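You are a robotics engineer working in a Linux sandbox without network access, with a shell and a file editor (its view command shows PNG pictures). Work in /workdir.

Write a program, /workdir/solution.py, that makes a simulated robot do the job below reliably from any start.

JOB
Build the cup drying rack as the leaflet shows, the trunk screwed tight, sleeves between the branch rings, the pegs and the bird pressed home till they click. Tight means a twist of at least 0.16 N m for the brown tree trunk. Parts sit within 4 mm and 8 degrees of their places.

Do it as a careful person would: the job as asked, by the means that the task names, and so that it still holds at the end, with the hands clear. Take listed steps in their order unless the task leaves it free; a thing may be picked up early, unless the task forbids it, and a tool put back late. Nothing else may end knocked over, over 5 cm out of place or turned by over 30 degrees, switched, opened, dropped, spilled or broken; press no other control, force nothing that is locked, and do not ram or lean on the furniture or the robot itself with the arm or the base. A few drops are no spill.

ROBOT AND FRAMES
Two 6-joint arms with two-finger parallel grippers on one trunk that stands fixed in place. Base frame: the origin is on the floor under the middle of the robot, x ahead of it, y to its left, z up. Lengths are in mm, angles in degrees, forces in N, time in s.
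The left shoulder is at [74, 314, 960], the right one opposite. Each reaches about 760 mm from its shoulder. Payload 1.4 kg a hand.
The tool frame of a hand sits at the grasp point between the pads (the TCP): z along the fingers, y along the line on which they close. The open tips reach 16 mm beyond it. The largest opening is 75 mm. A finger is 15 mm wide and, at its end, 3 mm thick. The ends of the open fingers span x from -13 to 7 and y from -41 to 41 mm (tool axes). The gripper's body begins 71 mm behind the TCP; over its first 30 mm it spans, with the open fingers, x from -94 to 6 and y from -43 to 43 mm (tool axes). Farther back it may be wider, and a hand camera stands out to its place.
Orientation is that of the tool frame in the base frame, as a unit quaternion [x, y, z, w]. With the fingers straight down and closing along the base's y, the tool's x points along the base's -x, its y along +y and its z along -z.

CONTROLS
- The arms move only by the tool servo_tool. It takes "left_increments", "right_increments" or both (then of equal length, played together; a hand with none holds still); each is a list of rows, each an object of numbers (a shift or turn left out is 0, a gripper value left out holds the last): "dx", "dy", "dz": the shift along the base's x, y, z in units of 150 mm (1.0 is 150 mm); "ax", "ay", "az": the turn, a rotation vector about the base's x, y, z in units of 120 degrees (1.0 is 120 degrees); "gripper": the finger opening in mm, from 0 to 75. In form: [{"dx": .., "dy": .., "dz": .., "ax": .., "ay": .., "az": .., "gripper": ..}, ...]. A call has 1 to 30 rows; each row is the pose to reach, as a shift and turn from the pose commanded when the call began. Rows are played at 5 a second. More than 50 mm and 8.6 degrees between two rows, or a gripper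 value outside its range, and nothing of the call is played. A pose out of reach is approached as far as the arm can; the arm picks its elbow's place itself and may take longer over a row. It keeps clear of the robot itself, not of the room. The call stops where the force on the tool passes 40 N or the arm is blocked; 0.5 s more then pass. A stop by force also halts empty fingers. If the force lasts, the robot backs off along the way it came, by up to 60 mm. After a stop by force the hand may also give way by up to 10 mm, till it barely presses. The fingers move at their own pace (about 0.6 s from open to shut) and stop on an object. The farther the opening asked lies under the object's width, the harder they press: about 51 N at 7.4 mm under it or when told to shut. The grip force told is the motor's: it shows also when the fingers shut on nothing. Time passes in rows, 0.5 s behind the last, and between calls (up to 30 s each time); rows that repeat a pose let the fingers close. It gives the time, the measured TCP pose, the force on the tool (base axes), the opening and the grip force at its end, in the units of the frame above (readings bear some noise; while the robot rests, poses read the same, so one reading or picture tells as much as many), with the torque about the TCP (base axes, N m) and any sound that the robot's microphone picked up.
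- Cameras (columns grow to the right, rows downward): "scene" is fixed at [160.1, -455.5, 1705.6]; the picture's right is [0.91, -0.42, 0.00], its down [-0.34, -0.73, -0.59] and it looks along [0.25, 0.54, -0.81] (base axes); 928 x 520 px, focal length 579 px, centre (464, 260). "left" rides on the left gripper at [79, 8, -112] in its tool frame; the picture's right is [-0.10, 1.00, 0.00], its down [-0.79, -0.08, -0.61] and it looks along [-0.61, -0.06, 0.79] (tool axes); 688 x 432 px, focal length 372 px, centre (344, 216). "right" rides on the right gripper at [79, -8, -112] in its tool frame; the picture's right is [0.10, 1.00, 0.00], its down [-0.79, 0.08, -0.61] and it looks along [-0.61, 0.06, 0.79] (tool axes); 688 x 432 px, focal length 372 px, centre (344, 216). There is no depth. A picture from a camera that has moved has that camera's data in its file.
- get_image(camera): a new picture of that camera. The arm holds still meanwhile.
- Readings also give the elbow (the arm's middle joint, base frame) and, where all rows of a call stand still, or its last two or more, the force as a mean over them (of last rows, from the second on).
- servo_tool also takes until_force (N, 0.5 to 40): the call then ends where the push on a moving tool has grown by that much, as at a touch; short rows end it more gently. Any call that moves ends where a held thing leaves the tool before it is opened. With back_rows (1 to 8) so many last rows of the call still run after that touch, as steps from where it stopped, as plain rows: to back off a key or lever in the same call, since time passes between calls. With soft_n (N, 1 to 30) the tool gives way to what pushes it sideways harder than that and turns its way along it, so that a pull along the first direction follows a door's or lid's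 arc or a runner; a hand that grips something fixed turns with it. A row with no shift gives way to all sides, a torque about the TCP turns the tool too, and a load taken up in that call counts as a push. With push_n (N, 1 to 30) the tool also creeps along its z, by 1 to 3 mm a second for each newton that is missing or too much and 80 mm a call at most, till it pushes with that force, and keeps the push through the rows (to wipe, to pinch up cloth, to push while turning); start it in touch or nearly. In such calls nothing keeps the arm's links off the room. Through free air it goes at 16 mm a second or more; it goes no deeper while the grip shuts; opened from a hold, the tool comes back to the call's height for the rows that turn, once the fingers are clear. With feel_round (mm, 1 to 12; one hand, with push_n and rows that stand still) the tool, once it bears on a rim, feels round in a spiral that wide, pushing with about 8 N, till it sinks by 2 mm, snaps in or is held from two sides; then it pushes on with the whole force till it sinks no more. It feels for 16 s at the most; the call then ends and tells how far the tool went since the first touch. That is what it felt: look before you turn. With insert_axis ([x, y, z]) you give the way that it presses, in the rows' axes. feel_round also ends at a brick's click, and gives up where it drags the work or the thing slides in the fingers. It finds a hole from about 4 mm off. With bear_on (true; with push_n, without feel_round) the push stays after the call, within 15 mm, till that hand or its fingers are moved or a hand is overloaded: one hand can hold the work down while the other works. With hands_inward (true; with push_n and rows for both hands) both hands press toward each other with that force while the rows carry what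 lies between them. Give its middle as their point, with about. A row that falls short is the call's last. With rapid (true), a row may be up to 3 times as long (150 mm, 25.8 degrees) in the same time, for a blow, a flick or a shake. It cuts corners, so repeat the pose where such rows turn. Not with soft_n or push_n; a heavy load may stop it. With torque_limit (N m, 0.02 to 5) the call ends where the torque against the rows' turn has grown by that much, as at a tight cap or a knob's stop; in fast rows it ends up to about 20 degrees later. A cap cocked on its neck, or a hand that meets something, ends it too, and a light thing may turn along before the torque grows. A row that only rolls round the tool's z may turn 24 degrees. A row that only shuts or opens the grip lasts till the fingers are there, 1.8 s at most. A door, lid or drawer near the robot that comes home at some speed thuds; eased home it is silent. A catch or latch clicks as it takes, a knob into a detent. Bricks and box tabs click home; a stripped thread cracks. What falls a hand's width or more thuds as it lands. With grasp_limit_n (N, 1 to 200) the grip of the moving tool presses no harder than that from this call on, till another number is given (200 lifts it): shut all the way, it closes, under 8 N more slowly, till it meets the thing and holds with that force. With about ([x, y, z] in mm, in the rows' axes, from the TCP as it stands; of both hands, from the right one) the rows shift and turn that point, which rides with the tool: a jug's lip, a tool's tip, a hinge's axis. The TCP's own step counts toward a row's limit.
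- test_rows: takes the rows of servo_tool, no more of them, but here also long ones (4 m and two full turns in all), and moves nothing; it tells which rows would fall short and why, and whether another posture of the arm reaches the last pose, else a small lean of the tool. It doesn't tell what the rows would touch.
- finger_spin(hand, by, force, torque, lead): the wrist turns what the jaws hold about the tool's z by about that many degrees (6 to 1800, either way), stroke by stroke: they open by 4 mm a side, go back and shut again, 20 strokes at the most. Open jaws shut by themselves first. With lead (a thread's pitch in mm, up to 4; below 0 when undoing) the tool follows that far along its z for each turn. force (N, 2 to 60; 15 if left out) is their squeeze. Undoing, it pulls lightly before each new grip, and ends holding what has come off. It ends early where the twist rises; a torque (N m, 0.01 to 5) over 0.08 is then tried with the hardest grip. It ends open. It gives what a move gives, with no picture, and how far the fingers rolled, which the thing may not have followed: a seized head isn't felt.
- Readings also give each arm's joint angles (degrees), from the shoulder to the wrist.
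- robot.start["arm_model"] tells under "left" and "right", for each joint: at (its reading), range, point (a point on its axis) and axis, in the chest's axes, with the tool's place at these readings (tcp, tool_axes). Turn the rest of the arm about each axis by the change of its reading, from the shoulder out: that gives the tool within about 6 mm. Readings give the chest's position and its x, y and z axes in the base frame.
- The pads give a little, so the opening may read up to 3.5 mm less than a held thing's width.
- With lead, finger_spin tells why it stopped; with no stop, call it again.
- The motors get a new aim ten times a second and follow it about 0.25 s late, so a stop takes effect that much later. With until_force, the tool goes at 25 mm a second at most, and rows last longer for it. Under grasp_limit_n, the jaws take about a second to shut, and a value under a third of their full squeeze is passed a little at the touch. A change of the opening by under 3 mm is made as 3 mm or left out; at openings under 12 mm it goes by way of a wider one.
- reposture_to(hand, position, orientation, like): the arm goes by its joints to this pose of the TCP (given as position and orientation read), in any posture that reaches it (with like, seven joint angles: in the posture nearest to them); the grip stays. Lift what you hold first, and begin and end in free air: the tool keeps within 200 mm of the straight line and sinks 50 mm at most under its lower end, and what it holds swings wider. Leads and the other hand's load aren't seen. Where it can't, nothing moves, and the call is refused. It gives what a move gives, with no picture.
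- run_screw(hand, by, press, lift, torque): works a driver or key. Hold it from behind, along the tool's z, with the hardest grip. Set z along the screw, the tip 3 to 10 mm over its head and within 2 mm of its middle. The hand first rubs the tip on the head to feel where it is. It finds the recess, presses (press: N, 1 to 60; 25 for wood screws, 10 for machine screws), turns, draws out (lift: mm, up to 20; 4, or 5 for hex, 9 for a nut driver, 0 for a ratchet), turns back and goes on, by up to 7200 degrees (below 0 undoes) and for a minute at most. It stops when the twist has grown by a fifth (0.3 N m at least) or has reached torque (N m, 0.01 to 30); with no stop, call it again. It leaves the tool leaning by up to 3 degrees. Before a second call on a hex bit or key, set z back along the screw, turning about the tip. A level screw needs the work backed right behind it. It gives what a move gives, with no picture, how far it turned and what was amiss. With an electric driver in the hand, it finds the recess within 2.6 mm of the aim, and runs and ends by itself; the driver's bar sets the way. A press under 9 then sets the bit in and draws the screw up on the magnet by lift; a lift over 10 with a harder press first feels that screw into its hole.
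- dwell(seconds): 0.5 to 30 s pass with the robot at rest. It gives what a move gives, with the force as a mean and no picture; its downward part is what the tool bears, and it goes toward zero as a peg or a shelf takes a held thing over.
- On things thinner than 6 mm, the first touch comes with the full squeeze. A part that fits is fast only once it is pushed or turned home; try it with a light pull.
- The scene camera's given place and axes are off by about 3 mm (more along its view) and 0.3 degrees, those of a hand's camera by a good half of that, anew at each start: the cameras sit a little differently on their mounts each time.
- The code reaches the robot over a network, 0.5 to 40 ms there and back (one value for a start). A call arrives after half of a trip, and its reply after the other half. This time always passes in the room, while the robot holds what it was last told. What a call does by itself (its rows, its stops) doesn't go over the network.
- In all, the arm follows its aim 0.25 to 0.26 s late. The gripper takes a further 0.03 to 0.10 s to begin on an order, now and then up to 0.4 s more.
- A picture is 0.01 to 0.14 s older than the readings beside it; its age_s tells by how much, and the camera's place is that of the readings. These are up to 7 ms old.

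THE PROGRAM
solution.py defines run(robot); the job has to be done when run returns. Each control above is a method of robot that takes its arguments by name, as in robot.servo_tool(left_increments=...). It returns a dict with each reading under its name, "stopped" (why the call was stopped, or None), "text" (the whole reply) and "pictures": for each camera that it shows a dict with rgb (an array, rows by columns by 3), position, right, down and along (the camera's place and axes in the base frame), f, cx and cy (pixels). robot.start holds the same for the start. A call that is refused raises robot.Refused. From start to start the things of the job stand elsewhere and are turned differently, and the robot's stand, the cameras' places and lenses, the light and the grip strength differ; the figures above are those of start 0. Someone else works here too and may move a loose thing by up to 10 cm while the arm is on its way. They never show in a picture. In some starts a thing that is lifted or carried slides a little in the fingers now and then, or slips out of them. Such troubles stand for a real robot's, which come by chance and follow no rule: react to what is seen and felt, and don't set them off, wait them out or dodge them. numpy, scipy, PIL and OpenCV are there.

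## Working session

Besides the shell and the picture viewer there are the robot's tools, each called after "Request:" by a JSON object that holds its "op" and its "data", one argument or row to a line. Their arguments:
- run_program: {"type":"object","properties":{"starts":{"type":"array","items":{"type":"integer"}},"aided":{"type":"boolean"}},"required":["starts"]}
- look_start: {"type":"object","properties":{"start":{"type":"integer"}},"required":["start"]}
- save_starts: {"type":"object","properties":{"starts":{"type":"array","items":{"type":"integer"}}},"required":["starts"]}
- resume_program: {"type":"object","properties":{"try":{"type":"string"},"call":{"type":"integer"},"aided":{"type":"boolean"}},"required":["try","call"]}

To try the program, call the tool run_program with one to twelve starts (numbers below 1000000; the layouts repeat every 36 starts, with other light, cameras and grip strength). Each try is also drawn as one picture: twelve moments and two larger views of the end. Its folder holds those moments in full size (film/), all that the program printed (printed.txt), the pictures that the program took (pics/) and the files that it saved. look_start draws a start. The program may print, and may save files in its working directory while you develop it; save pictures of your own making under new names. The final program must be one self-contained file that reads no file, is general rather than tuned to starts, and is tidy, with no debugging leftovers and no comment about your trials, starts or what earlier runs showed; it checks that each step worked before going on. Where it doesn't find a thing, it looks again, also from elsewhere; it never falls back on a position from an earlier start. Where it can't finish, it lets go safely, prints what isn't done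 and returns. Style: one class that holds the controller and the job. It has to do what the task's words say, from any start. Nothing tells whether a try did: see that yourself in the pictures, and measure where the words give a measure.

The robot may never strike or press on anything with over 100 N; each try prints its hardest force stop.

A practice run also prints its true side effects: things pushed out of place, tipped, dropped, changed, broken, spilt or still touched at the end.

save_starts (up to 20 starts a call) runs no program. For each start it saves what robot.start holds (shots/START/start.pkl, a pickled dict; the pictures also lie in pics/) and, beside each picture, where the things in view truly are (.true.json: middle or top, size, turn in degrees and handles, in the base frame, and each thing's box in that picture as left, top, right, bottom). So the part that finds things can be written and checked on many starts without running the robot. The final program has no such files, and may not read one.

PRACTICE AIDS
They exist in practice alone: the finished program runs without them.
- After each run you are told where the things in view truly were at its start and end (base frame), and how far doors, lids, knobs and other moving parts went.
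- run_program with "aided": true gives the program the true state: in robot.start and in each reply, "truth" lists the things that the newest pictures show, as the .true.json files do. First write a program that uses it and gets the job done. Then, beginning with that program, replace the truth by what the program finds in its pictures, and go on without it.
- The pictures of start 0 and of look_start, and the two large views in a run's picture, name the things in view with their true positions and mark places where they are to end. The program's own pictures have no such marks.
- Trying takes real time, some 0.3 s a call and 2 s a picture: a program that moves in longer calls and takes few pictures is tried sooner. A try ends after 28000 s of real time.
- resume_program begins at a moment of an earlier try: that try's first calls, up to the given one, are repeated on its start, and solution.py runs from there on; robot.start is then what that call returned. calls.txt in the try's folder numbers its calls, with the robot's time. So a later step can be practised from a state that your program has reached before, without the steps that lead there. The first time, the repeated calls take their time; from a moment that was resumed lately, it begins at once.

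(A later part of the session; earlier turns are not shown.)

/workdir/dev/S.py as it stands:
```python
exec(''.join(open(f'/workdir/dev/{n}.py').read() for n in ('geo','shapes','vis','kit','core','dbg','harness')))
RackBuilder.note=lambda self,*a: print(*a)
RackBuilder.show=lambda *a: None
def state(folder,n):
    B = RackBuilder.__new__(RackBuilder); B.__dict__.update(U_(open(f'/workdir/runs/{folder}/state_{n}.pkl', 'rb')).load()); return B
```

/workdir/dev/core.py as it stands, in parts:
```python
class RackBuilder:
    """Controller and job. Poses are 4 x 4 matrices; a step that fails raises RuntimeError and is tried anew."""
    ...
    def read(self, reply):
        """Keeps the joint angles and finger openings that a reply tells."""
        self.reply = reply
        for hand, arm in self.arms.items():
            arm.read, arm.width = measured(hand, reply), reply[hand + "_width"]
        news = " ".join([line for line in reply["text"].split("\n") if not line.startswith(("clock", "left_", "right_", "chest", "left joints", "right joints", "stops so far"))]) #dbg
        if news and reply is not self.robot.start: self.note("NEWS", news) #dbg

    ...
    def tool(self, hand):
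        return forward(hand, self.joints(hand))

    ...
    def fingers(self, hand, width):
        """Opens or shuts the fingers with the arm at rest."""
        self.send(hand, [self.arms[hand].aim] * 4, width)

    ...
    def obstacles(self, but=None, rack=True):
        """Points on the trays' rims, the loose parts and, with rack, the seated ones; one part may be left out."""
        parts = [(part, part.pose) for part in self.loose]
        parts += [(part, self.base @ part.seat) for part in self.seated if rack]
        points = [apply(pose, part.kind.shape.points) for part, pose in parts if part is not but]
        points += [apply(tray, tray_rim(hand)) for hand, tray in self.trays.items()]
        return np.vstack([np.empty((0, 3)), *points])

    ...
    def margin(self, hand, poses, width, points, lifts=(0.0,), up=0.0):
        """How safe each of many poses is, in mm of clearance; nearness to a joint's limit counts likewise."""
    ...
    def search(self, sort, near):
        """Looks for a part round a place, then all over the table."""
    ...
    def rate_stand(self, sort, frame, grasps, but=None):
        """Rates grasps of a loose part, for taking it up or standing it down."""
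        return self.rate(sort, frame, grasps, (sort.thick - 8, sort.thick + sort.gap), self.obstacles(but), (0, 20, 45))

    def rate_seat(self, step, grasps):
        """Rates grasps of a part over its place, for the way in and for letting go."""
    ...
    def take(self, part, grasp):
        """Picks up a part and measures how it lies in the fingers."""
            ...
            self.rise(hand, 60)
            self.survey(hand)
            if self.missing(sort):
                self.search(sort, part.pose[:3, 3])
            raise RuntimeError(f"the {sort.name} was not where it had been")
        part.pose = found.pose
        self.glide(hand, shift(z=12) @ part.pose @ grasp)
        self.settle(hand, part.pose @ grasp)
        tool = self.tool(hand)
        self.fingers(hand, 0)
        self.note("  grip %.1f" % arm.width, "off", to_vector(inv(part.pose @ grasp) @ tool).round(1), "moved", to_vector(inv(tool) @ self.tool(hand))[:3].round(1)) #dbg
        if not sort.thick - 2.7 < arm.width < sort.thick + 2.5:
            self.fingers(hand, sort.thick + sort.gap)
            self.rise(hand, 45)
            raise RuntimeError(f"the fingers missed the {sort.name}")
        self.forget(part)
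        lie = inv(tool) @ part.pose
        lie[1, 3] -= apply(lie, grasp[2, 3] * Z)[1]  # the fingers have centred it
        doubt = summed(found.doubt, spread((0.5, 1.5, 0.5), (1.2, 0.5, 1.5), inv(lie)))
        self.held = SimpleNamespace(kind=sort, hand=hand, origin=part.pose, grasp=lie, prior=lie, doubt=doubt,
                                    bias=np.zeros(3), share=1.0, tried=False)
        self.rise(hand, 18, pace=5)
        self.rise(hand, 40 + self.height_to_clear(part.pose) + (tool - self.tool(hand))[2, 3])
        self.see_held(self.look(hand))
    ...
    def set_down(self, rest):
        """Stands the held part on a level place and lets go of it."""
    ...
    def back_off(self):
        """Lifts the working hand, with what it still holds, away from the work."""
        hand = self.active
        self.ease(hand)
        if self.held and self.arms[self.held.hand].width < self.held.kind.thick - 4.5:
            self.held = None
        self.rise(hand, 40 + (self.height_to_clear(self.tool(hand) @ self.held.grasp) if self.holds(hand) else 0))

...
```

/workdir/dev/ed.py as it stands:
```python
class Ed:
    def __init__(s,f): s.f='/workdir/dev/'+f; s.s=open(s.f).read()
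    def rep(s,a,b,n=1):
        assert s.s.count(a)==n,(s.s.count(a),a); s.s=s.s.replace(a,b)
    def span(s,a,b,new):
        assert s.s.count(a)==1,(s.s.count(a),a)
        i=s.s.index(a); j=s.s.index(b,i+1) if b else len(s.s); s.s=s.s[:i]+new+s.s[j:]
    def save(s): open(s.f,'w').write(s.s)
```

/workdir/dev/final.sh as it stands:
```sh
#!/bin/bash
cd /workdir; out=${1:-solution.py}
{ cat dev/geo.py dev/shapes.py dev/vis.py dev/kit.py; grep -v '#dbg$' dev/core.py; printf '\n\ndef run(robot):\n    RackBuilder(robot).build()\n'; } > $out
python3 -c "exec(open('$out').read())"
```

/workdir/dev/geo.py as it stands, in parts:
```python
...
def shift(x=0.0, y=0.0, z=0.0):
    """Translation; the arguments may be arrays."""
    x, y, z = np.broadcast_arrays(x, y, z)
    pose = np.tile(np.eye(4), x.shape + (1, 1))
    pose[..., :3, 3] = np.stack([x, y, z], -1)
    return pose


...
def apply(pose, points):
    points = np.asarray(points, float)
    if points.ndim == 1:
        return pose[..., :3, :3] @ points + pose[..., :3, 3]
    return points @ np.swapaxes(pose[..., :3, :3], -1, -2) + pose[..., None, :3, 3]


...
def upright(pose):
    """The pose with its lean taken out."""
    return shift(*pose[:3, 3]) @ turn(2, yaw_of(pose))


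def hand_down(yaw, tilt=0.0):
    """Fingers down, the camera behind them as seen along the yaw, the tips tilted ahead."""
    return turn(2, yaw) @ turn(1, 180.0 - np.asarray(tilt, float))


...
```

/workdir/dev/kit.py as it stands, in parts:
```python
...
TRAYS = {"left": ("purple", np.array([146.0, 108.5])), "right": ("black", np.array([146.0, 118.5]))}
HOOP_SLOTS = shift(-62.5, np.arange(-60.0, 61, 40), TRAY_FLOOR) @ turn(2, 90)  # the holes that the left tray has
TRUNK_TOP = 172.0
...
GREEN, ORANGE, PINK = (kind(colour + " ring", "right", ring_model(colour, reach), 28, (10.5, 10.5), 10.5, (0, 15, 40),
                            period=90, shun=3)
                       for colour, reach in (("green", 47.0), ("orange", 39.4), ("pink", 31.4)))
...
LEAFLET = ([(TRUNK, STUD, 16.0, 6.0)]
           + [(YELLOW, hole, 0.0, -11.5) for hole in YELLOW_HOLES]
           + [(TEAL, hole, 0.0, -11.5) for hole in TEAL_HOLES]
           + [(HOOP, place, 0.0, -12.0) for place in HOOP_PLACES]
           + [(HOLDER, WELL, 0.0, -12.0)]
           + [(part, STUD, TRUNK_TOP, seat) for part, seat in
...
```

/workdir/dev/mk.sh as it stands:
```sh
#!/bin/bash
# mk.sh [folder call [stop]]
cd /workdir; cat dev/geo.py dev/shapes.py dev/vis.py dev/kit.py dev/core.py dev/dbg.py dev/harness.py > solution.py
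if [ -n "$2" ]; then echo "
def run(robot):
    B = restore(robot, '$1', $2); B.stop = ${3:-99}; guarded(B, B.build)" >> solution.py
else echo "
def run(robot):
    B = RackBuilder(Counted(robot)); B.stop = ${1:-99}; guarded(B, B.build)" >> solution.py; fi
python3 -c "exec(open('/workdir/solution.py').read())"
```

View /workdir/dev/w1.png

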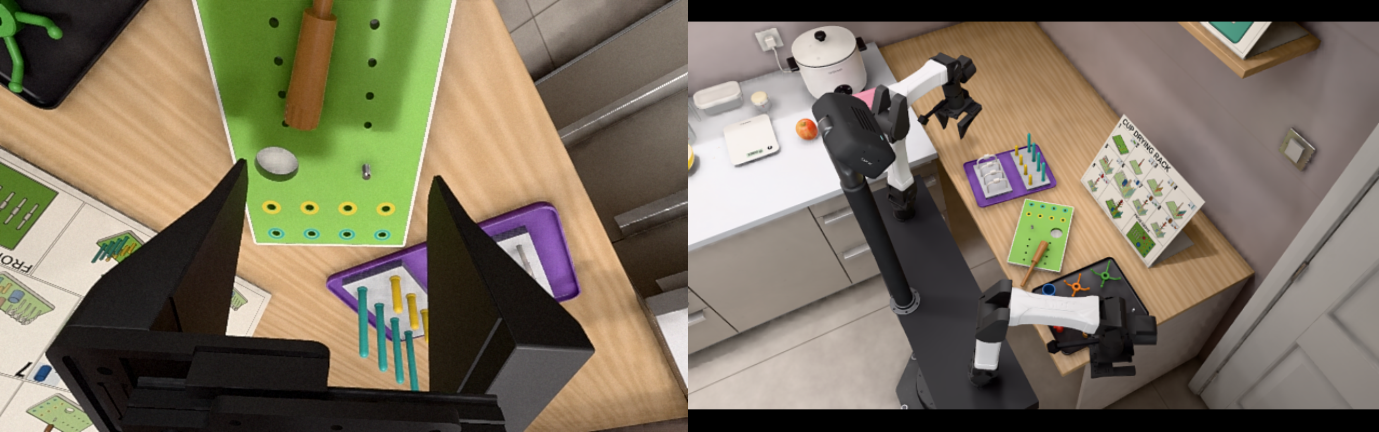

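```bash
cd /workdir; sed -n 1,80p dev/shapes.py; sed -n 104,152p dev/shapes.py; grep -n -A9 -E "^def (hand_down|upright|yaw_of|joint_room|lean_of)|^LIMITS" dev/geo.py | cut -c1-140; cat dev/ex.sh
```

```text
# ---------------------------------------------------------------- shapes, as unions of convex solids

def circle(radius, z=0.0, x=0.0, y=0.0, count=36):
    angle = np.arange(count) * 2 * np.pi / count
    return np.column_stack([x + radius * np.cos(angle), y + radius * np.sin(angle), np.full(count, float(z))])


def lathe(*profile):
    """Convex solid of revolution from (height, radius) pairs."""
    return np.vstack([circle(radius, z) for z, radius in profile])


def ball(centre, radius, count=140):
    k = np.arange(count) + 0.5
    z = 1 - 2 * k / count
    ring = np.sqrt(1 - z * z)
    return np.asarray(centre) + 1.012 * np.asarray(radius) * np.column_stack(
        [ring * np.cos(2.39996 * k), ring * np.sin(2.39996 * k), z])


def wire(points, radius):
    return [np.vstack([ball(a, radius, 90), ball(b, radius, 90)]) for a, b in zip(points, points[1:])]


def box(xs, ys, zs):
    return np.array([(x, y, z) for x in xs for y in ys for z in zs], float)


def rim(radius, z=0.0, x=0.0, y=0.0, count=20):
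    """Edge of a hole: points, and directions that lead from the material into the hole."""
    return np.hstack([circle(radius, z, x, y, count), -circle(1.0, count=count)])


def ledge(first, last, outward, count):
    return np.hstack([np.linspace(first, last, count), np.tile(outward, (count, 1))])


def cloud(solids, cell=4.0):
    """Points all over the skins of solids."""
    points = [np.empty((0, 3))]
    for solid in solids:
        ends = solid[ConvexHull(solid).simplices]
        points.append(np.linspace(ends[:, 0], ends[:, 1], 24).reshape(-1, 3))
    points = np.vstack(points)
    return points[np.unique(np.round(points / cell), axis=0, return_index=True)[1]]


def model(colour, solids=(), marks=(), insets=()):
    """A shape: its solids, edges marked on it, and small shapes of other colours that belong to it."""
    return SimpleNamespace(colour=colour, solids=list(solids), marks=np.vstack([np.empty((0, 6)), *marks]),
                           insets=list(insets), points=cloud(solids))


def peg_model(colour, length, pin=11.0, pin_r=3.6, collar_r=7.3, collar=2.5, r=5.95, planted=False):
    solids = [lathe((pin, collar_r), (pin + collar, collar_r)),
              np.vstack([circle(r, pin), ball((0, 0, length - r), r)])]
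    return model(colour, solids + ([] if planted else [lathe((0, pin_r - 0.8), (1.2, pin_r), (pin, pin_r))]))


def trunk_model(foot_r=14.0, grip=14.0, cone_r=10.6, shoulder=80.0, r=5.8, top=172.0):
    return model("brown", [lathe((0, foot_r), (grip, foot_r), (shoulder, cone_r)),
                           lathe((shoulder, r), (top - 1.5, r), (top, r - 1.5))])


def ring_model(colour, reach, elbow=0.75, hub_r=14.0, hub=13.5, root_z=6.2, elbow_z=10.1, tip_z=23.7,
               r=3.14, tip_r=4.16, hole=6.3):
    solids = [lathe((0, hub_r), (hub, hub_r))]
    for angle in (45, 135, 225, 315):
        path = apply(turn(2, angle), [(hub_r - 1, 0, root_z), (elbow * reach, 0, elbow_z), (reach, 0, tip_z)])
        solids += wire(path, r) + [ball(path[-1], tip_r)]
    return model(colour, solids, [rim(hole, hub)])


def tube_model(colour, r, height, hole, chamfer, edge=0.6):
    wall = lathe((0, r - edge), (edge, r), (height - edge, r), (height, r - edge))
    return model(colour, [wall], [rim(hole, height - chamfer, count=30)])



# The base: origin in the middle of its top, x towards the pegs.
BASE_HALF = np.array([133.0, 88.0])
STUD, WELL, CLEARING = (14.0, 36.0), (14.0, -48.0), (-45.0, 0.0)
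YELLOW_HOLES, TEAL_HOLES = ([(x, y) for y in (-60.0, -20.0, 20.0, 60.0)] for x in (70.0, 112.0))
HOOP_PLACES = [(x, 0.0) for x in (-31.0, -58.0, -85.0, -112.0)]
BASE_EDGE = model("lawn", marks=([ledge((-124, 85 * s, 0), (124, 85 * s, 0), (0, s, 0), 50) for s in (-1, 1)]
                                 + [ledge((130 * s, -79, 0), (130 * s, 79, 0), (s, 0, 0), 34) for s in (-1, 1)]))
BASE = model("lawn", marks=([rim(9.8, 0, x, y) for x, y in YELLOW_HOLES + TEAL_HOLES]
                            + [rim(3.1, 0, x, y, 12) for x, _ in HOOP_PLACES for y in (-35, 35)]
                            + [rim(20.5, 0, *WELL, 40), BASE_EDGE.marks]))

# A finger's cross sections: z, x from, x to, inner and outer y beyond half the opening.
FINGER = np.array([(16, -6, 6, 0, 3), (0, -17, 7, 0, 6), (-30, -45, 7.5, 1, 14), (-55, -92, 8, 2, 27),
                   (-68, -94, 8, 2, 27)], float)


def hand_solids(width):
    """Fingers and gripper body in the tool frame."""
    solids = [box((-94, 9), (-45, 45), (-95, -62))]
    for side in (-1, 1):
        cuts = [box(cut[1:3], side * (width / 2 + cut[3:]), cut[:1]) for cut in FINGER]
        solids += [np.vstack(pair) for pair in zip(cuts, cuts[1:])]
    return solids


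CAMERA_AT = {"left": np.array([87.0, 9.0, -123.0]), "right": np.array([87.0, -9.0, -123.0])}


def hand_distance(hand, widths, points, roll=0.0):
    """Distance of points, given in the tool frame, from the fingers, the gripper, the wrist and the camera.

    The fingers count at one opening, or at all openings between two.
    """
    x, y, z = np.moveaxis(points, -1, 0)
    narrow, wide = np.broadcast_to(widths, 2)

    def beyond(value, low, high):
        return np.maximum(np.maximum(low - value, value - high), 0)

    back, front, inner, outer = (np.interp(-z, -FINGER[:, 0], FINGER[:, k]) for k in range(1, 5))
    finger = ((0.7 * np.maximum(back - x, 0) + np.maximum(x - front, 0)) ** 2
              + beyond(np.abs(y), narrow / 2 + inner, wide / 2 + outer) ** 2 + beyond(z, -68, 16) ** 2)
    body = beyond(x, -94, 8) ** 2 + beyond(y, -43, 43) ** 2 + beyond(z, -101, -66) ** 2
    wrist = beyond(np.hypot(x + 44, y), 0, 36) ** 2 + beyond(z, -275, -101) ** 2
    rod = np.sqrt(beyond(x, -20, 87) ** 2 + y ** 2 + (z + 124) ** 2) - 12
    camera = norm(points - CAMERA_AT[hand], axis=-1) - 21
    motor = norm(points + TCP_OFFSET + apply(turn(2, -roll), 58 * X), axis=-1) - 38
    return np.min([np.sqrt(np.min([finger, body, wrist], axis=0)), rod, camera, motor], axis=0)
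63:def yaw_of(pose):
64-    return bearing(pose[..., 0])
65-
66-
67-def bearing(way):
68-    return np.degrees(np.arctan2(way[..., 1], way[..., 0]))
69-
70-
71:def lean_of(pose):
72-    return np.degrees(np.arccos(np.clip(pose[..., 2, 2], -1, 1)))
73-
74-
75:def upright(pose):
76-    """The pose with its lean taken out."""
77-    return shift(*pose[:3, 3]) @ turn(2, yaw_of(pose))
78-
79-
80:def hand_down(yaw, tilt=0.0):
81-    """Fingers down, the camera behind them as seen along the yaw, the tips tilted ahead."""
82-    return turn(2, yaw) @ turn(1, 180.0 - np.asarray(tilt, float))
83-
84-
85-def between(first, last, fractions):
86-    """Poses on the straight way from one pose to another."""
87-    fractions = np.asarray(fractions, float)[:, None]
88-    step = to_vector(inv(first) @ last)
89-    return first @ to_pose(fractions * step)
--
131:def joint_room(joints):
132-    """Degrees left to the nearest joint limit."""
133-    return np.minimum(joints - JOINT_LOW, JOINT_HIGH - joints).min(-1)
134-
135-
136-def within_limits(joints):
137-    """The nearest joint angles that the arm may take; shoulder and wrist make up for an elbow that must bend more."""
138-    clipped = np.clip(joints, JOINT_LOW + 0.3, JOINT_HIGH - 0.3)
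139-    return clipped - (clipped - joints)[..., 2:3] * (0, 0.5, 0, 0.5, 0, 0)
140-
#!/bin/bash
# ex.sh file folder call : experiment on a restored state
cd /workdir; cat dev/geo.py dev/shapes.py dev/vis.py dev/kit.py dev/core.py dev/dbg.py dev/harness.py $1 > solution.py
echo "
def run(robot):
    B = restore(robot, '$2', $3); guarded(B, lambda: exp(B))" >> solution.py
python3 -c "exec(open('/workdir/solution.py').read())"
```

```bash
cd /workdir; grep -n "JOINT_LOW\|JOINT_HIGH" dev/geo.py | head -3; cat > dev/y1.py <<'E'
exec(open('/workdir/dev/S.py').read())
RackBuilder.note=lambda *a:None
for d in ('073_start1558','073_start1559','073_start1560','073_start1564','073_start1565','073_start1571'):
    L=open(f'/workdir/runs/{d}/log.txt').read().split('\n')
    out=[]
    for k in range(1,9):
        n=[int(l[:4]) for l in L if 'CHECKPOINT step %d '%k in l][0]
        B=state(d,n); step=LEAFLET[k]; r=[]
        for t in (50,55,60):
            h=52 if k<5 else 70
            g=shift(z=h)@hand_down(np.arange(0,360,5.),t)@shift(z=-7)
            r.append(int(B.rate_seat(step,g)[0].max()))
        out.append(r)
    print(d,out)
    # oblique pick on the base / table
    B=state(d,[int(l[:4]) for l in L if 'CHECKPOINT step 3 ' in l][0])
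    for name,place in (('clearing',apply(B.base,(-60,0,6.5))),):
        print('   ',name,[[int(m) for m in B.margin('left',shift(*place)@hand_down(np.arange(-150,181,30.),t-90)@shift(z=-10),(12,28),B.obstacles(),(0,20),45)] for t in (55,60)])
E
python3 dev/y1.py
```

```text
99:JOINT_LOW = np.array([-148.0, -88.0, 20.0, -88.0, -88.0, -118.0])
100:JOINT_HIGH = np.array([148.0, 118.0, 175.0, 88.0, 88.0, 118.0])
133:    return np.minimum(joints - JOINT_LOW, JOINT_HIGH - joints).min(-1)
073_start1558 [[25, 21, 8], [16, 15, 9], [9, 12, 7], [16, 16, 9], [23, 23, 22], [20, 20, 19], [18, 18, 17], [17, 16, 15]]
    clearing [[13, 0, -13, -17, -17, -12, 0, 0, -3, -18, -16, -1], [13, 2, -10, -14, -14, -9, 0, 0, -3, -18, -16, -1]]
073_start1559 [[23, 21, 8], [18, 19, 9], [15, 13, 7], [14, 17, 9], [23, 23, 23], [20, 21, 20], [18, 18, 18], [17, 17, 17]]
    clearing [[8, -4, -17, -25, -27, -21, -9, -2, 0, -14, -20, -6], [8, -1, -14, -22, -24, -18, -8, -2, 0, -14, -20, -6]]
073_start1560 [[22, 19, 8], [16, 15, 9], [14, 11, 7], [15, 15, 8], [23, 23, 22], [19, 19, 20], [17, 17, 17], [18, 16, 15]]
    clearing [[8, 7, -9, -15, -17, -14, -4, -4, 0, -12, -22, -7], [7, 8, -7, -13, -14, -11, 0, -4, -4, -12, -22, -7]]
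073_start1564 [[24, 21, 8], [18, 19, 10], [13, 12, 8], [15, 14, 9], [23, 23, 23], [20, 20, 20], [18, 18, 17], [17, 17, 16]]
    clearing [[0, -13, -23, -27, -24, -14, 0, -11, -10, -24, -11, 1], [2, -11, -20, -24, -21, -12, 0, -10, -10, -24, -11, 3]]
073_start1565 [[23, 21, 8], [18, 19, 9], [15, 14, 8], [15, 17, 10], [23, 23, 23], [20, 21, 21], [18, 18, 19], [18, 18, 16]]
    clearing [[8, -3, -16, -25, -26, -21, -9, 0, 0, -14, -21, -6], [7, 0, -14, -22, -23, -18, -8, 0, -7, -14, -21, -6]]
073_start1571 [[26, 21, 8], [18, 17, 7], [15, 15, 7], [15, 13, 9], [23, 23, 23], [20, 20, 18], [17, 17, 15], [16, 16, 16]]
    clearing [[11, -7, -16, -22, -20, -13, 0, -1, -6, -20, -14, 0], [12, -5, -14, -19, -17, -11, 0, -1, -6, -20, -14, 0]]
```

```bash
cd /workdir; awk '$1>=186 && $1<=204' runs/073_start1563/log.txt | cut -c1-200 | tail -16; echo; awk '$1>=755 && $1<=800' runs/073_start1563/log.txt | cut -c1-190 | head -24; echo; awk '$1>=90 && $1<=104' runs/073_start1560/log.txt | cut -c1-170; grep -h -A2 "take hoop" runs/073_*/log.txt | grep seen | awk '{print $3}' | sort | head -5 | tr '\n' ' '
```

```text
 190     twist 0.45 w 9.8 idle 0.08 [-2.2, -5.7, -0.4]
 191     twist 0.27 w 9.1 idle 0.08 [-2.1, -8.3, 0.6]
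 195 NEWS right hand out of reach, approached as far as the arm can: row 1 (row 1: the arm can't take that pose from this posture; short by 16.0 mm and 1.0 degrees)
 195 STOP lead [ -0.  -10.5   2.5  -1.2  -0.1  -0.1] [0.2, 0.4, -1.1]
 196 TROUBLE the right arm stopped short (out of reach)
 196 CHECKPOINT trouble t=499
 197   shoulder lift 40 of 40 [58. 67. 21. 69. 35. 54.] [58. 64. 20. 69. 35. 54.]
 200 search base 1.00 402 [435.47 117.03 767.01  -0.03  -0.32  58.28]
 200 gap 18.79497400115298
 200 base off [-15.47  -7.03   0.  ] -2.8314749723979844
 202 search base 1.00 405 [433.74 119.38 767.01   0.03  -0.37  58.41]
 202 gap 18.79497400115298
 202 base off [-13.74  -9.38   0.  ] -2.9635867791004955
 202 CHECKPOINT step 1 t=514
 202 plan yellow peg [523. 368. 749.] worth 18.4 margin 12.9
 202 take yellow peg [523. 368. 749.] tilt 25 z 47 [ 8. 40. 95. 20. -1. -2.]

 757   grip 28.7 off [-1.3 -0.5  0.1  0.1  0.1  0.1] moved [-0.8  0.2  0.9]
 760   lifted held 0.22/36 w0.22 by [0.5 0.1 0.9 2.  0.2 0.2]
 760   enter margin 4.4 [51. 49. 44. 52. -4. -6.]
 762     at [ 11.1  34.3 194.4] lean 1.0 held 0.23/37 w0.23 by [ 0.1  0.7  0.6  0.8  0.1 -1.1] base 0.00/0 tru 0.95/36 gre 0.93/89 sle 0.00/0 ora 0.93/141 sle 0.72/74 by [ 1.8  0.8  2.6 -0.1
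 766     at [ 14.3  36.9 178.7] lean 0.4 held 0.23/37 w0.23 by [ 0.   0.3  0.1  0.3  0.  -0.1] base 0.00/0 tru 1.00/21 gre 0.97/101 sle 0.00/0 ora 0.92/206 sle 0.75/86 by [-1.3 -1.9  0.1 -0.
 767       lined up in 1 [ 0.  -0.2 -0. ] from 1.0 [[nan, -0.1, nan]]
 768       dropped [ 13.9  37.1 170.1]
 771     at [ 11.3  38.2 162.9] lean 2.4 held 0.19/31 w0.19 by [-0.   0.1 -0.  -0.1  0.   0. ] base 0.00/0 tru 0.00/0 gre 0.91/99 sle 1.00/25 ora 0.90/279 sle 0.82/80 by [-1.4  1.9 -2.2  0.2
 771   IN pink ring attempt (0.3, 0) []
 773     lowered to [ 12.   38.  162.8] want 150.0 [3.9, 6.7, 5.2]
 778   miss 8 [ 0.  -0.8 -0.1  0.4  0.1 -0. ] [53. 48. 34. 59. -7. -7.]
 778   shoulder lift 6 of 45 [51. 50. 35. 60. -5. -6.] [51. 48. 34. 60. -5. -6.]
 779   CHECK pink ring 0.84/210 [0.3 0.1 1.9] lean 0.1 yaw 13.3 click False base 0.00/0 tru 0.00/0 gre 0.00/0 sle 0.00/0 ora 0.81/17 sle 0.00/0 by [ 0.  0.  0. -0.  0. -0.]
 782   CHECK pink ring 0.84/151 [-0.1 -0.3 -0.9] lean 0.9 yaw 13.0 click False base 1.00/38 tru 0.88/46 gre 0.86/134 sle 1.00/17 ora 0.95/90 sle 0.54/7 by [-0.2  0.7 -0.5  0.1  0.4  0.2]
 782 TROUBLE the pink ring does not sit right
 782 CHECKPOINT trouble t=1858
 787 search base 1.00 96 [436.31 115.4  764.6   -0.46  -0.    58.13]
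 787 plan pink ring [413. 149. 914.] worth 6.2 margin 0.0
 787 take pink ring [413. 149. 914.] tilt 35 z 21 [ 50.  49.  50.  48. -12. -18.]
 789   seen 0.88/284 [0.9 4.4 0.4 0.6 0.1 0.6]
 793   grip 26.6 off [ 1.5 -0.4  0.4 -0.1 -0.   0. ] moved [2.2 1.3 0.2]
 796   shoulder lift 18 of 42 [ 50.  51.  34.  61. -13. -19.] [ 50.  50.  33.  61. -13. -19.]
 797   lifted held 0.15/23 w0.98 SLID by [ 3.8 -0.2  5.3  0.2 -1.8  1.7]
 797   enter margin 3.9 [51. 49. 46. 53. -3. -4.]

  90   seen 1.00/215 [-1.1 -0.8  2.1  0.2  0.2 -0. ]
  92   miss 7 [ 0.1 -0.7 -0.2  0.   0.5  0.2] [42. 37. 79. 37.  1.  3.]
  95   grip 10.5 off [ 0.6 -0.2  1.5 -0.2  0.  -0. ] moved [0.  0.  0.1]
  98   lifted held 0.75/95 w1.00 SLID by [ 14.    0.8  -6.3   0.4 -11.    1. ]
  98   enter margin -9.5 [48. 77.  0. 83. -0. -3.]
  98 TROUBLE a pose is out of the right arm's reach
  98 CHECKPOINT trouble t=281
 102 search base 1.00 231 [459.21  83.59 766.02   0.28   0.13  51.58]
 102 gap 23.756579927852783
 102 base off [-6.21 -5.59  0.  ] 0.6310937043666058
0.73/159 0.74/115 0.74/163 0.75/157 0.75/165 
```

```bash
cd /workdir; awk '$1>=748 && $1<=757' runs/073_start1563/log.txt | cut -c1-190; python3 - <<'E'
import cv2,numpy as np,glob
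fs=sorted(glob.glob('/workdir/runs/073_start1563/o07[56]*.jpg')); print(fs)
ims=[cv2.imread(f) for f in fs if f[-8:-4] in('0753','0754','0755','0760')][-2:]
cv2.imwrite('/workdir/dev/w1.png',np.hstack(ims))
E
echo; grep -h "lifted held" runs/0[67]*/log.txt | grep -v "072_start1554" | awk '{s=$4; split(s,a,"/"); w=a[1]; if ($5 ~ /^w/) w=substr($5,2); if (w<0.5) print}' | wc -l;  grep "lifted held" runs/0[67]*/log.txt | grep -v "start1554" | awk '{s=$5; split(s,a,"/"); w=a[1]; if ($6 ~ /^w/) w=substr($6,2); if (w<0.55) print}' | cut -c1-120
```

```text
 751   CHECK sleeve 0.77/87 [-0.1 -0.2 -0.3] lean 1.0 yaw -0.0 click False base 0.00/0 tru 1.00/30 gre 0.95/99 sle 0.00/0 ora 0.93/238 by [-0.8  0.3 -1.1  0.1  0.2  0.1]
 751 CHECKPOINT step 18 t=1761
 751 plan pink ring [ 476. -245.  748.] worth 15.9 margin 5.3
 751 take pink ring [ 476. -245.  748.] tilt 35 z 21 [  9.  31. 124.  -9.   6.   9.]
 754   seen 0.94/296 [ 3.9  1.8  0.2 -0.5 -0.1 -1.1]
 757   grip 28.7 off [-1.3 -0.5  0.1  0.1  0.1  0.1] moved [-0.8  0.2  0.9]
['/workdir/runs/073_start1563/o0751.jpg', '/workdir/runs/073_start1563/o0754.jpg', '/workdir/runs/073_start1563/o0760.jpg', '/workdir/runs/073_start1563/o0762.jpg', '/workdir/runs/073_start1563/o0766.jpg']

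11
runs/066_start1527/log.txt: 769   lifted held 0.26/41 w0.26 by [ 0.1  0.9 -0.1 -1.7 -0.1  0.3]
runs/072_start1557/log.txt: 695   lifted held 0.42/97 w0.42 by [ 0.2 -0.2  1.6 -0.6  0.2 -1.9]
runs/072_start1606/log.txt: 668   lifted held 0.28/58 w0.28 by [-2.1  1.  -1.5  0.8  1.7 -1.4]
runs/073_start1563/log.txt: 760   lifted held 0.22/36 w0.22 by [0.5 0.1 0.9 2.  0.2 0.2]
```

View /workdir/dev/w1.png

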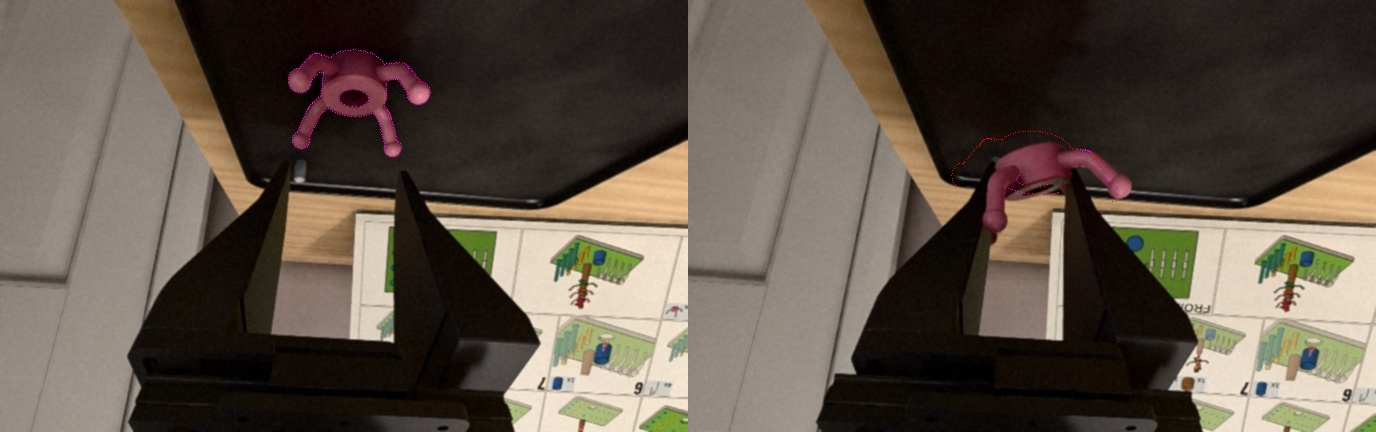

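```bash
cd /workdir; cat > dev/y2.py <<'E'
import glob,re,os,collections,numpy as np
D=collections.defaultdict(list)
for f in sorted(glob.glob('/workdir/runs/*/log.txt')):
    d=os.path.basename(os.path.dirname(f))
    if int(d[:3])<57: continue
    L=open(f).read().split('\n'); cur=None
    for i,l in enumerate(L):
        m=re.search(r' take ([a-z ]+) \[.*tilt (\d+)',l)
        if m: cur=m.group(1); tilt=int(m.group(2))
        m=re.search(r'grip ([\d.]+) off (\[[^\]]*\])',l)
        if m:
            nx=[x for x in L[i+1:i+8] if 'lifted' in x or 'TROUBLE' in x][:1]
            D[cur].append((float(m.group(1)),d,int(l[:4]),tilt,re.sub(' +',' ',m.group(2)),re.sub(' +',' ',nx[0][5:]) if nx else ''))
for k,v in D.items():
    w=np.array([x[0] for x in v]); print(k,len(w),np.percentile(w,[0,1,10,50,90,97,100]).round(1))
    if 'ring' in k or k in('bird','sleeve','holder'):
        for x in sorted(v,reverse=True)[:7]:
            if x[0]>np.median(w)+.7: print('     ',*x)
E
python3 dev/y2.py | cut -c1-190
```

```text
trunk 111 [10.1 10.4 10.4 10.6 10.7 10.8 10.8]
yellow peg 335 [10.2 10.3 10.4 10.5 10.6 10.7 10.8]
teal peg 332 [ 9.9 10.2 10.4 10.5 10.6 10.7 10.8]
hoop 330 [10.8 10.8 10.9 11.1 11.2 11.2 11.3]
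holder 82 [38.2 38.2 38.4 38.8 38.9 39.  39. ]
green ring 82 [25.  25.6 26.6 26.7 26.9 27.  28.1]
      28.1 073_start1554 680 25 [-0.3 0.2 -0.6 -0.1 -0.2 0.1]  lifted held 0.46/116 w0.46 by [-0.7 -1.1 1.9 -1.7 4.1 -0.2]
sleeve 162 [20.1 20.2 20.4 20.6 20.8 20.9 21.1]
orange ring 83 [23.6 24.8 26.6 26.7 26.9 27.  27.9]
      27.9 072_start1557 692 35 [ 0.3 -0.4 0.6 0.1 -0.1 -0. ]  lifted held 0.42/97 w0.42 by [ 0.2 -0.2 1.6 -0.6 0.2 -1.9]
pink ring 84 [25.6 26.3 26.6 26.7 26.9 27.3 28.7]
      28.7 073_start1563 757 35 [-1.3 -0.5 0.1 0.1 0.1 0.1]  lifted held 0.22/36 w0.22 by [0.5 0.1 0.9 2. 0.2 0.2]
      28.2 066_start1527 766 35 [-0.1 -0.4 -1.2 -0.1 -0.2 0.1]  lifted held 0.26/41 w0.26 by [ 0.1 0.9 -0.1 -1.7 -0.1 0.3]
bird 109 [20.  20.6 20.8 21.1 21.3 21.4 21.6]
```

```bash
cd /workdir; awk '$1>=655 && $1<=700' runs/072_start1606/log.txt | cut -c1-170 | head -24; python3 - <<'E'
import cv2,numpy as np,glob
ims=[cv2.imread(f'/workdir/runs/{f}.jpg')[60:300,170:514] for f in ('072_start1606/o0668','073_start1554/o0683','072_start1557/o0695','066_start1527/o0769')]
cv2.imwrite('/workdir/dev/w1.png',np.hstack(ims))
E
```

```text
 657   freed 0.94/218 lean 0.8
 659   CHECK hoop 0.98/226 [-0.1  0.4  0.2] lean 0.5 yaw 0.1 click False base 0.97/113 by [ 1.2 -0.6  1.6 -0.3 -0.1  0.1]
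 659 CHECKPOINT step 12 t=1434
 659 plan hoop [441. 412. 749.] worth 15.9 margin 4.1
 659 take hoop [441. 412. 749.] tilt 10 z 64 [16. 36. 95. 39.  3. 16.]
 662   seen 0.74/147 [12.2  1.8 -0.5  0.1  0.1 -0.6]
 665   grip 11.2 off [-0.3 -1.1 -0.2 -0.1 -0.2 -0.1] moved [0.2 0.1 0.4]
 668   lifted held 0.28/58 w0.28 by [-2.1  1.  -1.5  0.8  1.7 -1.4]
 668   enter margin 4.2 [-43.  41.  81.  47.  -1.  -8.]
 670     at [-109.    42.8   27.3] lean 0.6 held 0.89/165 by [ 1.6  0.4  0.4  0.3 -0.3 -0.3] base 0.98/65 by [-0.2  0.6  1.5 -0.5  0.1  0. ]
 674     at [-113.4   -3.2    8. ] lean 0.3 held 0.89/162 by [-0.1  0.8  0.4  0.5  0.1 -0.1] base 0.95/77 by [ 0.7  0.3 -0.1 -0.1  0.2  0.1]
 675       lined up in 1 [ 0.2 -0.2 -0.1] from 0.8 [[nan, -0.1, nan]]
 676       dropped [-111.9   -1.6    4.5]
 679     at [-112.1   -3.6    4.9] lean 0.8 held 0.92/165 by [-0.2 -1.  -0.8 -0.6  0.1 -0.1] base 0.97/78 by [ 0.3  0.9 -1.4  0.2  0.  -0.1]
 679   MISS hoop attempt (0.3, 0) []
 684     at [-113.3   -1.5    8.5] lean 1.7 held 0.91/160 by [-0.1 -1.8 -1.3 -0.8  0.  -0. ] base 0.99/75 by [ 0.4  0.2  0.1  0.1  0.1 -0. ]
 687       lined up in 3 [ 0.2 -0.1  0.1] from 1.9 [[0.1, 0.2, nan], [nan, -0.0, nan], [nan, 0.1, nan]]
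 688       dropped [-111.6    4.8   -3.1]
 697     at [-111.7    4.5   -6.4] lean 0.9 held 0.90/97 by [-0.4  1.5  0.9  0.9  0.5 -0.3] base 1.00/62 by [ 0.   0.7 -0.9  0.1 -0.2 -0.1]
 697   IN hoop attempt (4, 0) [1.7, 2.0, 2.1, 2.1, 2.4, 2.6, 2.8]
```

View /workdir/dev/w1.png

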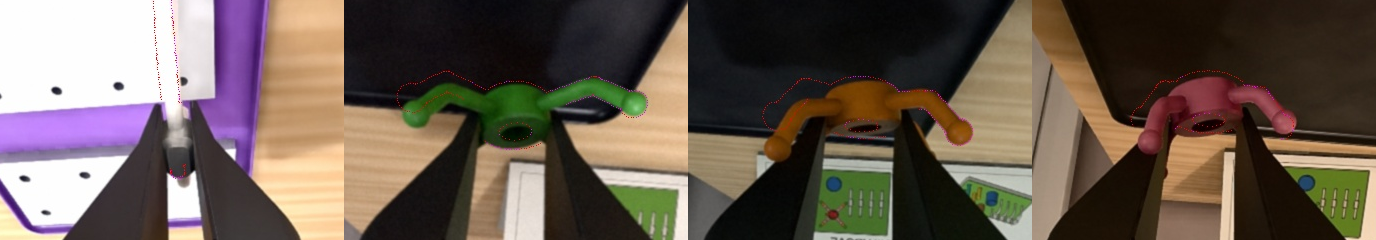

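```bash
cd /workdir/dev; cat > p3.py <<'E'
exec(open('ed.py').read())
e=Ed('core.py')
e.rep('''        tool = self.tool(hand)
        self.fingers(hand, 0)
        self.note("  grip''','''        tool = self.tool(hand)
        self.fingers(hand, 0)
        for _ in range(2):
            if arm.width > sort.thick - 0.3:  # caught askew: it settles between the fingers when they let go
                self.note("  NEWS askew %.1f" % arm.width) #dbg
                self.fingers(hand, sort.thick + 6)
                self.fingers(hand, 0)
        self.note("  grip''')
e.save()
e=Ed('kit.py')
e.rep("# the holes that the left tray has","# where the left tray holds them")
e.save()
E
python3 p3.py; cd /workdir; dev/mk.sh 073_start1563 751 19
```

```text
(no output)
```

Request:
{"op": "resume_program", "data": {
  "try": "073_start1563",
  "call": 751,
  "aided": true
}}

```text
start 1563: the program ran to its end; ended at 1315 s after 31 calls; force stops 0; side effects: none; picture: runs/074_start1563/film.png
truly, at the start (base frame, mm): green rack base middle [417.0, 123.0, 763.0], turned 84.0 degrees; white plate hoop middle [389.0, 466.0, 784.0], turned -90.0 degrees; white plate hoop middle [389.0, 426.0, 784.0], turned -90.0 degrees; white plate hoop middle [388.0, 386.0, 784.0], turned -90.0 degrees; white plate hoop middle [388.0, 346.0, 784.0], turned -90.0 degrees; blue spoon holder middle [366.0, -95.0, 775.0], turned 90.0 degrees; large green branch ring middle [561.0, -110.0, 762.0], turned 90.0 degrees; brown trunk sleeve middle [413.0, -200.0, 759.0], turned 90.0 degrees; medium orange branch ring middle [459.0, -105.0, 762.0], turned 90.0 degrees; brown trunk sleeve middle [413.0, -255.0, 759.0], turned 90.0 degrees; small pink branch ring middle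 [483.0, -225.0, 762.0], turned 90.0 degrees; short yellow peg middle [509.0, 480.0, 780.0], turned 90.0 degrees; short yellow peg middle [509.0, 430.0, 780.0], turned 90.0 degrees; short yellow peg middle [508.0, 380.0, 780.0], turned 90.0 degrees; short yellow peg middle [508.0, 330.0, 780.0], turned 90.0 degrees; tall teal peg middle [559.0, 480.0, 803.0], turned 90.0 degrees
truly, at the end (base frame, mm): green rack base middle [422.0, 129.0, 763.0], turned 60.0 degrees; white plate hoop middle [367.0, 31.0, 788.0], turned -119.0 degrees; white plate hoop middle [381.0, 55.0, 788.0], turned -120.0 degrees; white plate hoop middle [394.0, 78.0, 788.0], turned -120.0 degrees; white plate hoop middle [407.0, 101.0, 788.0], turned -120.0 degrees; blue spoon holder middle [470.0, 117.0, 779.0], turned 110.0 degrees; large green branch ring middle [399.0, 159.0, 858.0], turned 151.0 degrees; brown trunk sleeve middle [398.0, 158.0, 869.0], turned 130.0 degrees; medium orange branch ring middle [398.0, 159.0, 892.0], turned 151.0 degrees; brown trunk sleeve middle [398.0, 159.0, 903.0], turned 148.0 degrees; small pink branch ring middle [398.0, 159.0, 926.0], turned 152.0 degrees; short yellow peg middle [440.0, 199.0, 784.0], turned 33.0 degrees; short yellow peg middle [509.0, 160.0, 784.0], turned 62.0 degrees; short yellow peg middle [474.0, 180.0, 784.0], turned 73.0 degrees; tall teal peg middle [426.0, 256.0, 807.0], turned 60.0 degrees; tall teal peg middle [495.0, 216.0, 807.0], turned 58.0 degrees
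Not done or not sure: not put in: bird
seated 19 calls 782 real 1302
```

```bash
cd /workdir; cut -c1-150 runs/074*/log.txt | head -30
```

```text
 751 CHECKPOINT step 18 t=1232
 751 plan pink ring [ 476. -245.  748.] worth 15.9 margin 5.3
 751 take pink ring [ 476. -245.  748.] tilt 35 z 21 [  9.  31. 124.  -9.   6.   9.]
 754   seen 0.93/298 [ 3.7  1.7  0.2 -0.6 -0.  -1.1]
 757   grip 26.9 off [-0.  -1.2  0.6  0.2  0.1  0.3] moved [-0.   0.3 -0. ]
 760   lifted held 0.38/59 w0.94 SLID by [ 1.1  0.1  1.2  3.2  7.2 -0.9]
 760   enter margin 4.6 [52. 38. 67. 33. -2. -7.]
 762     at [ 14.4  33.4 196.2] lean 1.3 held 0.92/121 by [-0.4 -0.   0.  -0.1  0.9 -0.5] base 0.00/0 tru 0.98/45 gre 1.00/39 sle 0.00/0 ora 0.89/122 
 766     at [ 16.5  38.  181.8] lean 0.8 held 0.92/119 by [ 0.3  0.  -0.1  0.  -0.2 -0.1] base 0.00/0 tru 1.00/41 gre 0.97/68 sle 0.00/0 ora 1.00/188 
 767       lined up in 1 [-0.  -0.3 -0.2] from 3.3 [[-0.1, -0.1, -0.1]]
 768     at [ 14.1  36.3 180.9] lean 0.2 held 0.91/116 by [ 0.1 -0.   0.  -0.1 -0.1 -0.1] base 0.00/0 tru 0.97/38 gre 0.99/68 sle 0.00/0 ora 0.96/202 
 768       lined up in 0 [ 0.3 -0.3 -0.3] from 0.4 []
 769       dropped [ 13.1  36.8 164.5]
 772     at [ 13.2  35.8 148.7] lean 3.1 held 0.72/91 w0.72 by [ 0.8 -0.  -0.3 -0.5 -0.3  0.8] base 1.00/17 tru 1.00/21 gre 0.87/133 sle 1.00/47 ora 0
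 772   IN pink ring attempt (0.3, 0) []
 774     lowered to [ 14.3  36.1 149.8] want 150.0 [5.4, 7.5, 1.1]
 778   CHECK pink ring 0.87/284 [ 0.7  0.2 -0.7] lean 0.3 yaw 0.7 click False base 0.00/0 tru 0.00/0 gre 0.93/57 sle 0.00/0 ora 0.96/54 sle 0.96/24 by
 778 CHECKPOINT end t=1296
 781   miss 8 [ 0.3 -0.3 -1.4  0.8  0.1  0.3] [-28.   6.  91.  75.  -2.  -5.]
 782 SCORE 16 ok [] g1 o1 p2
```

```bash
cd /workdir; cat > dev/e40.py <<'E'

def exp(B):
    for i,(dy,dz) in enumerate(((2.5,1.5),(-2.5,1.5),(2.5,2.5),(-2.5,2.5),(3.5,1),(-3.5,1),(0,3),(3,2),(-3,2),(2,0))):
        sort=(PINK,ORANGE)[i//2%2]
        try:
            part=[p for p in B.loose if p.kind is sort][0]
            ok=sort.fits[0,7]; g=sort.grasps[0,7][ok]
            g=g[B.rate_stand(sort,part.pose,g,part)[1].argmax()]
            B.note('TRY',dy,dz)
            rest=upright(part.pose)
            B.take(part,shift(z=dz)@g@shift(0,dy,0))
            B.set_down(rest)
        except RuntimeError as e:
            B.note('TROUBLE',e); B.back_off()
E
dev/ex.sh dev/e40.py 073_start1566 47
```

```text
(no output)
```

Request:
{"op": "resume_program", "data": {
  "try": "073_start1566",
  "call": 47
}}

```text
start 1566: the program ran to its end; ended at 357 s after 147 calls; force stops 0; side effects: none; picture: runs/075_start1566/film.png
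truly, at the start (base frame, mm): green rack base middle [459.0, 77.0, 763.0], turned -32.0 degrees; white plate hoop middle [413.0, 437.0, 784.0], turned -98.0 degrees; white plate hoop middle [408.0, 397.0, 784.0], turned -98.0 degrees; white plate hoop middle [403.0, 358.0, 784.0], turned -98.0 degrees; white plate hoop middle [397.0, 318.0, 784.0], turned -98.0 degrees; blue spoon holder middle [357.0, -136.0, 775.0], turned 88.0 degrees; large green branch ring middle [551.0, -159.0, 762.0], turned 88.0 degrees; brown trunk sleeve middle [400.0, -243.0, 759.0], turned 88.0 degrees; medium orange branch ring middle [450.0, -150.0, 762.0], turned 88.0 degrees; brown trunk sleeve middle [397.0, -298.0, 759.0], turned 88.0 degrees; small pink branch ring middle [484.0, -277.0, 762.0], turned -44.0 degrees; short yellow peg middle [534.0, 436.0, 780.0], turned 82.0 degrees; short yellow peg middle [528.0, 386.0, 780.0], turned 82.0 degrees; short yellow peg middle [521.0, 337.0, 780.0], turned 82.0 degrees; short yellow peg middle [514.0, 287.0, 780.0], turned 82.0 degrees; tall teal peg middle [584.0, 429.0, 803.0], turned 82.0 degrees
truly, at the end (base frame, mm): green rack base middle [447.0, 76.0, 763.0], turned 50.0 degrees; white plate hoop middle [413.0, 437.0, 784.0], turned -98.0 degrees; white plate hoop middle [408.0, 397.0, 784.0], turned -98.0 degrees; white plate hoop middle [403.0, 358.0, 784.0], turned -98.0 degrees; white plate hoop middle [397.0, 318.0, 784.0], turned -98.0 degrees; blue spoon holder middle [357.0, -136.0, 775.0], turned 88.0 degrees; large green branch ring middle [552.0, -159.0, 762.0], turned 88.0 degrees; brown trunk sleeve middle [400.0, -243.0, 759.0], turned 88.0 degrees; medium orange branch ring middle [450.0, -150.0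, 762.0], turned 88.0 degrees; brown trunk sleeve middle [398.0, -298.0, 759.0], turned 88.0 degrees; small pink branch ring middle [549.0, -244.0, 762.0], turned -48.0 degrees; short yellow peg middle [534.0, 436.0, 780.0], turned 82.0 degrees; short yellow peg middle [528.0, 386.0, 780.0], turned 82.0 degrees; short yellow peg middle [521.0, 337.0, 780.0], turned 82.0 degrees; short yellow peg middle [514.0, 287.0, 780.0], turned 82.0 degrees; tall teal peg middle [584.0, 429.0, 803.0], turned 82.0 degrees
seated 0 calls 194 real 252
```

```bash
cd /workdir; grep -E "TRY|askew|grip|lifted|TROUBLE|CRASH" runs/075*/log.txt | cut -c1-110
```

```text
  47 TRY 2.5 1.5
  53   grip 26.7 off [ 0.8 -0.6 -0.2  0.2 -0.1  0.1] moved [-0.2 -0.3  0.1]
  56   lifted held 0.96/153 by [-0.4  0.4  0.4  2.2  0.9 -6.9]
  62 TRY -2.5 1.5
  68   grip 26.9 off [-0.4 -0.3 -0.1  0.1 -0.   0.1] moved [-0.3  0.   0.3]
  71   lifted held 0.78/120 w0.97 SLID by [ 1.5 -0.7  1.2 -3.4  2.5  0.2]
  77 TRY 2.5 2.5
  83   grip 25.8 off [-0.2 -0.1  0.1  0.1  0.1 -0.1] moved [ 0.  -0.4  0.2]
  86   lifted held 0.96/235 by [-1.1 -0.5  0.1  0.2  0.2  0.3]
  92 TRY -2.5 2.5
  98   grip 26.0 off [ 0.6 -1.3  0.2  0.3  0.   0. ] moved [-0.   0.8  0.2]
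 101   lifted held 0.94/224 by [-0.8 -0.6 -0.5 -0.3 -0.3 -0.7]
 107 TRY 3.5 1
 117 TROUBLE the pink ring was not where it had been
 120 TRY -3.5 1
 127   NEWS askew 27.9
 129   grip 26.7 off [ 0.1  1.4 -0.5 -0.1 -0.1  0.4] moved [0.2 0.4 1.5]
 132   lifted held 0.67/104 w0.93 SLID by [-0.2 -2.2  1.8  2.5  0.1 -3.4]
 138 TRY 0 3
 144   grip 23.4 off [-1.  -0.4  0.4 -0.  -0.2  0.2] moved [-4.   1.6  0.5]
 146 TROUBLE the fingers missed the orange ring
 148 TRY 3 2
 153   grip 25.8 off [-1.1 -0.6 -0.8  0.2 -0.   0. ] moved [-0.2  0.1  0.2]
 156   lifted held 0.93/252 by [-0.4  0.7  0.3  0.3 -0.7  0.4]
 162 TRY -3 2
 168   grip 26.7 off [-0.5  0.8  0.4 -0.1 -0.1  0.2] moved [-0.2  1.1  0.8]
 171   lifted held 0.73/115 w0.95 SLID by [-0.5 -0.8  1.   4.4  2.4 -1.6]
 177 TRY 2 0
 183   NEWS askew 28.7
 185   grip 26.7 off [-1.4 -0.5  0.6  0.2 -0.1  0.3] moved [ 0.2  2.4 -0.9]
 188   lifted held 0.85/133 w0.85 by [-0.2 -1.6  1.5  0.7  0.4 -1.7]
```

```bash
cd /workdir; dev/final.sh; cp solution.py dev/final_v3.py; wc -l solution.py; awk 'length>120' solution.py | wc -l; grep -n -i -E "dbg|note\(|open\(|pickle|truth|trial |start [0-9]|TODO" solution.py; python3 -m pyflakes solution.py 2>&1 | head; diff dev/final_v2.py solution.py | grep -c '^[<>]'; sed -n 1,22p solution.py; python3 - <<'E'
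import ast,re
s=open('/workdir/solution.py').read(); t=ast.parse(s)
names=[n.name for n in ast.walk(t) if isinstance(n,ast.FunctionDef)]+[x.id for n in t.body if isinstance(n,ast.Assign) for g in n.targets for x in ast.walk(g) if isinstance(x,ast.Name)]
print('unused:',[n for n in names if len(re.findall(r'\b'+n+r'\b',s))<2])
E
```

```text
1899 solution.py
0
python3.13: No module named pyflakes
58
"""Builds the cup drying rack with two soft arms, guided by the cameras on the hands."""
import re
from types import SimpleNamespace

import cv2
import numpy as np
from scipy.optimize import least_squares
from scipy.spatial import ConvexHull, cKDTree
from scipy.spatial.transform import Rotation

# ---------------------------------------------------------------- rigid motions (mm, degrees)

X, Y, Z = np.eye(3)


def shift(x=0.0, y=0.0, z=0.0):
    """Translation; the arguments may be arrays."""
    x, y, z = np.broadcast_arrays(x, y, z)
    pose = np.tile(np.eye(4), x.shape + (1, 1))
    pose[..., :3, 3] = np.stack([x, y, z], -1)
    return pose

unused: ['run', '__init__']
```

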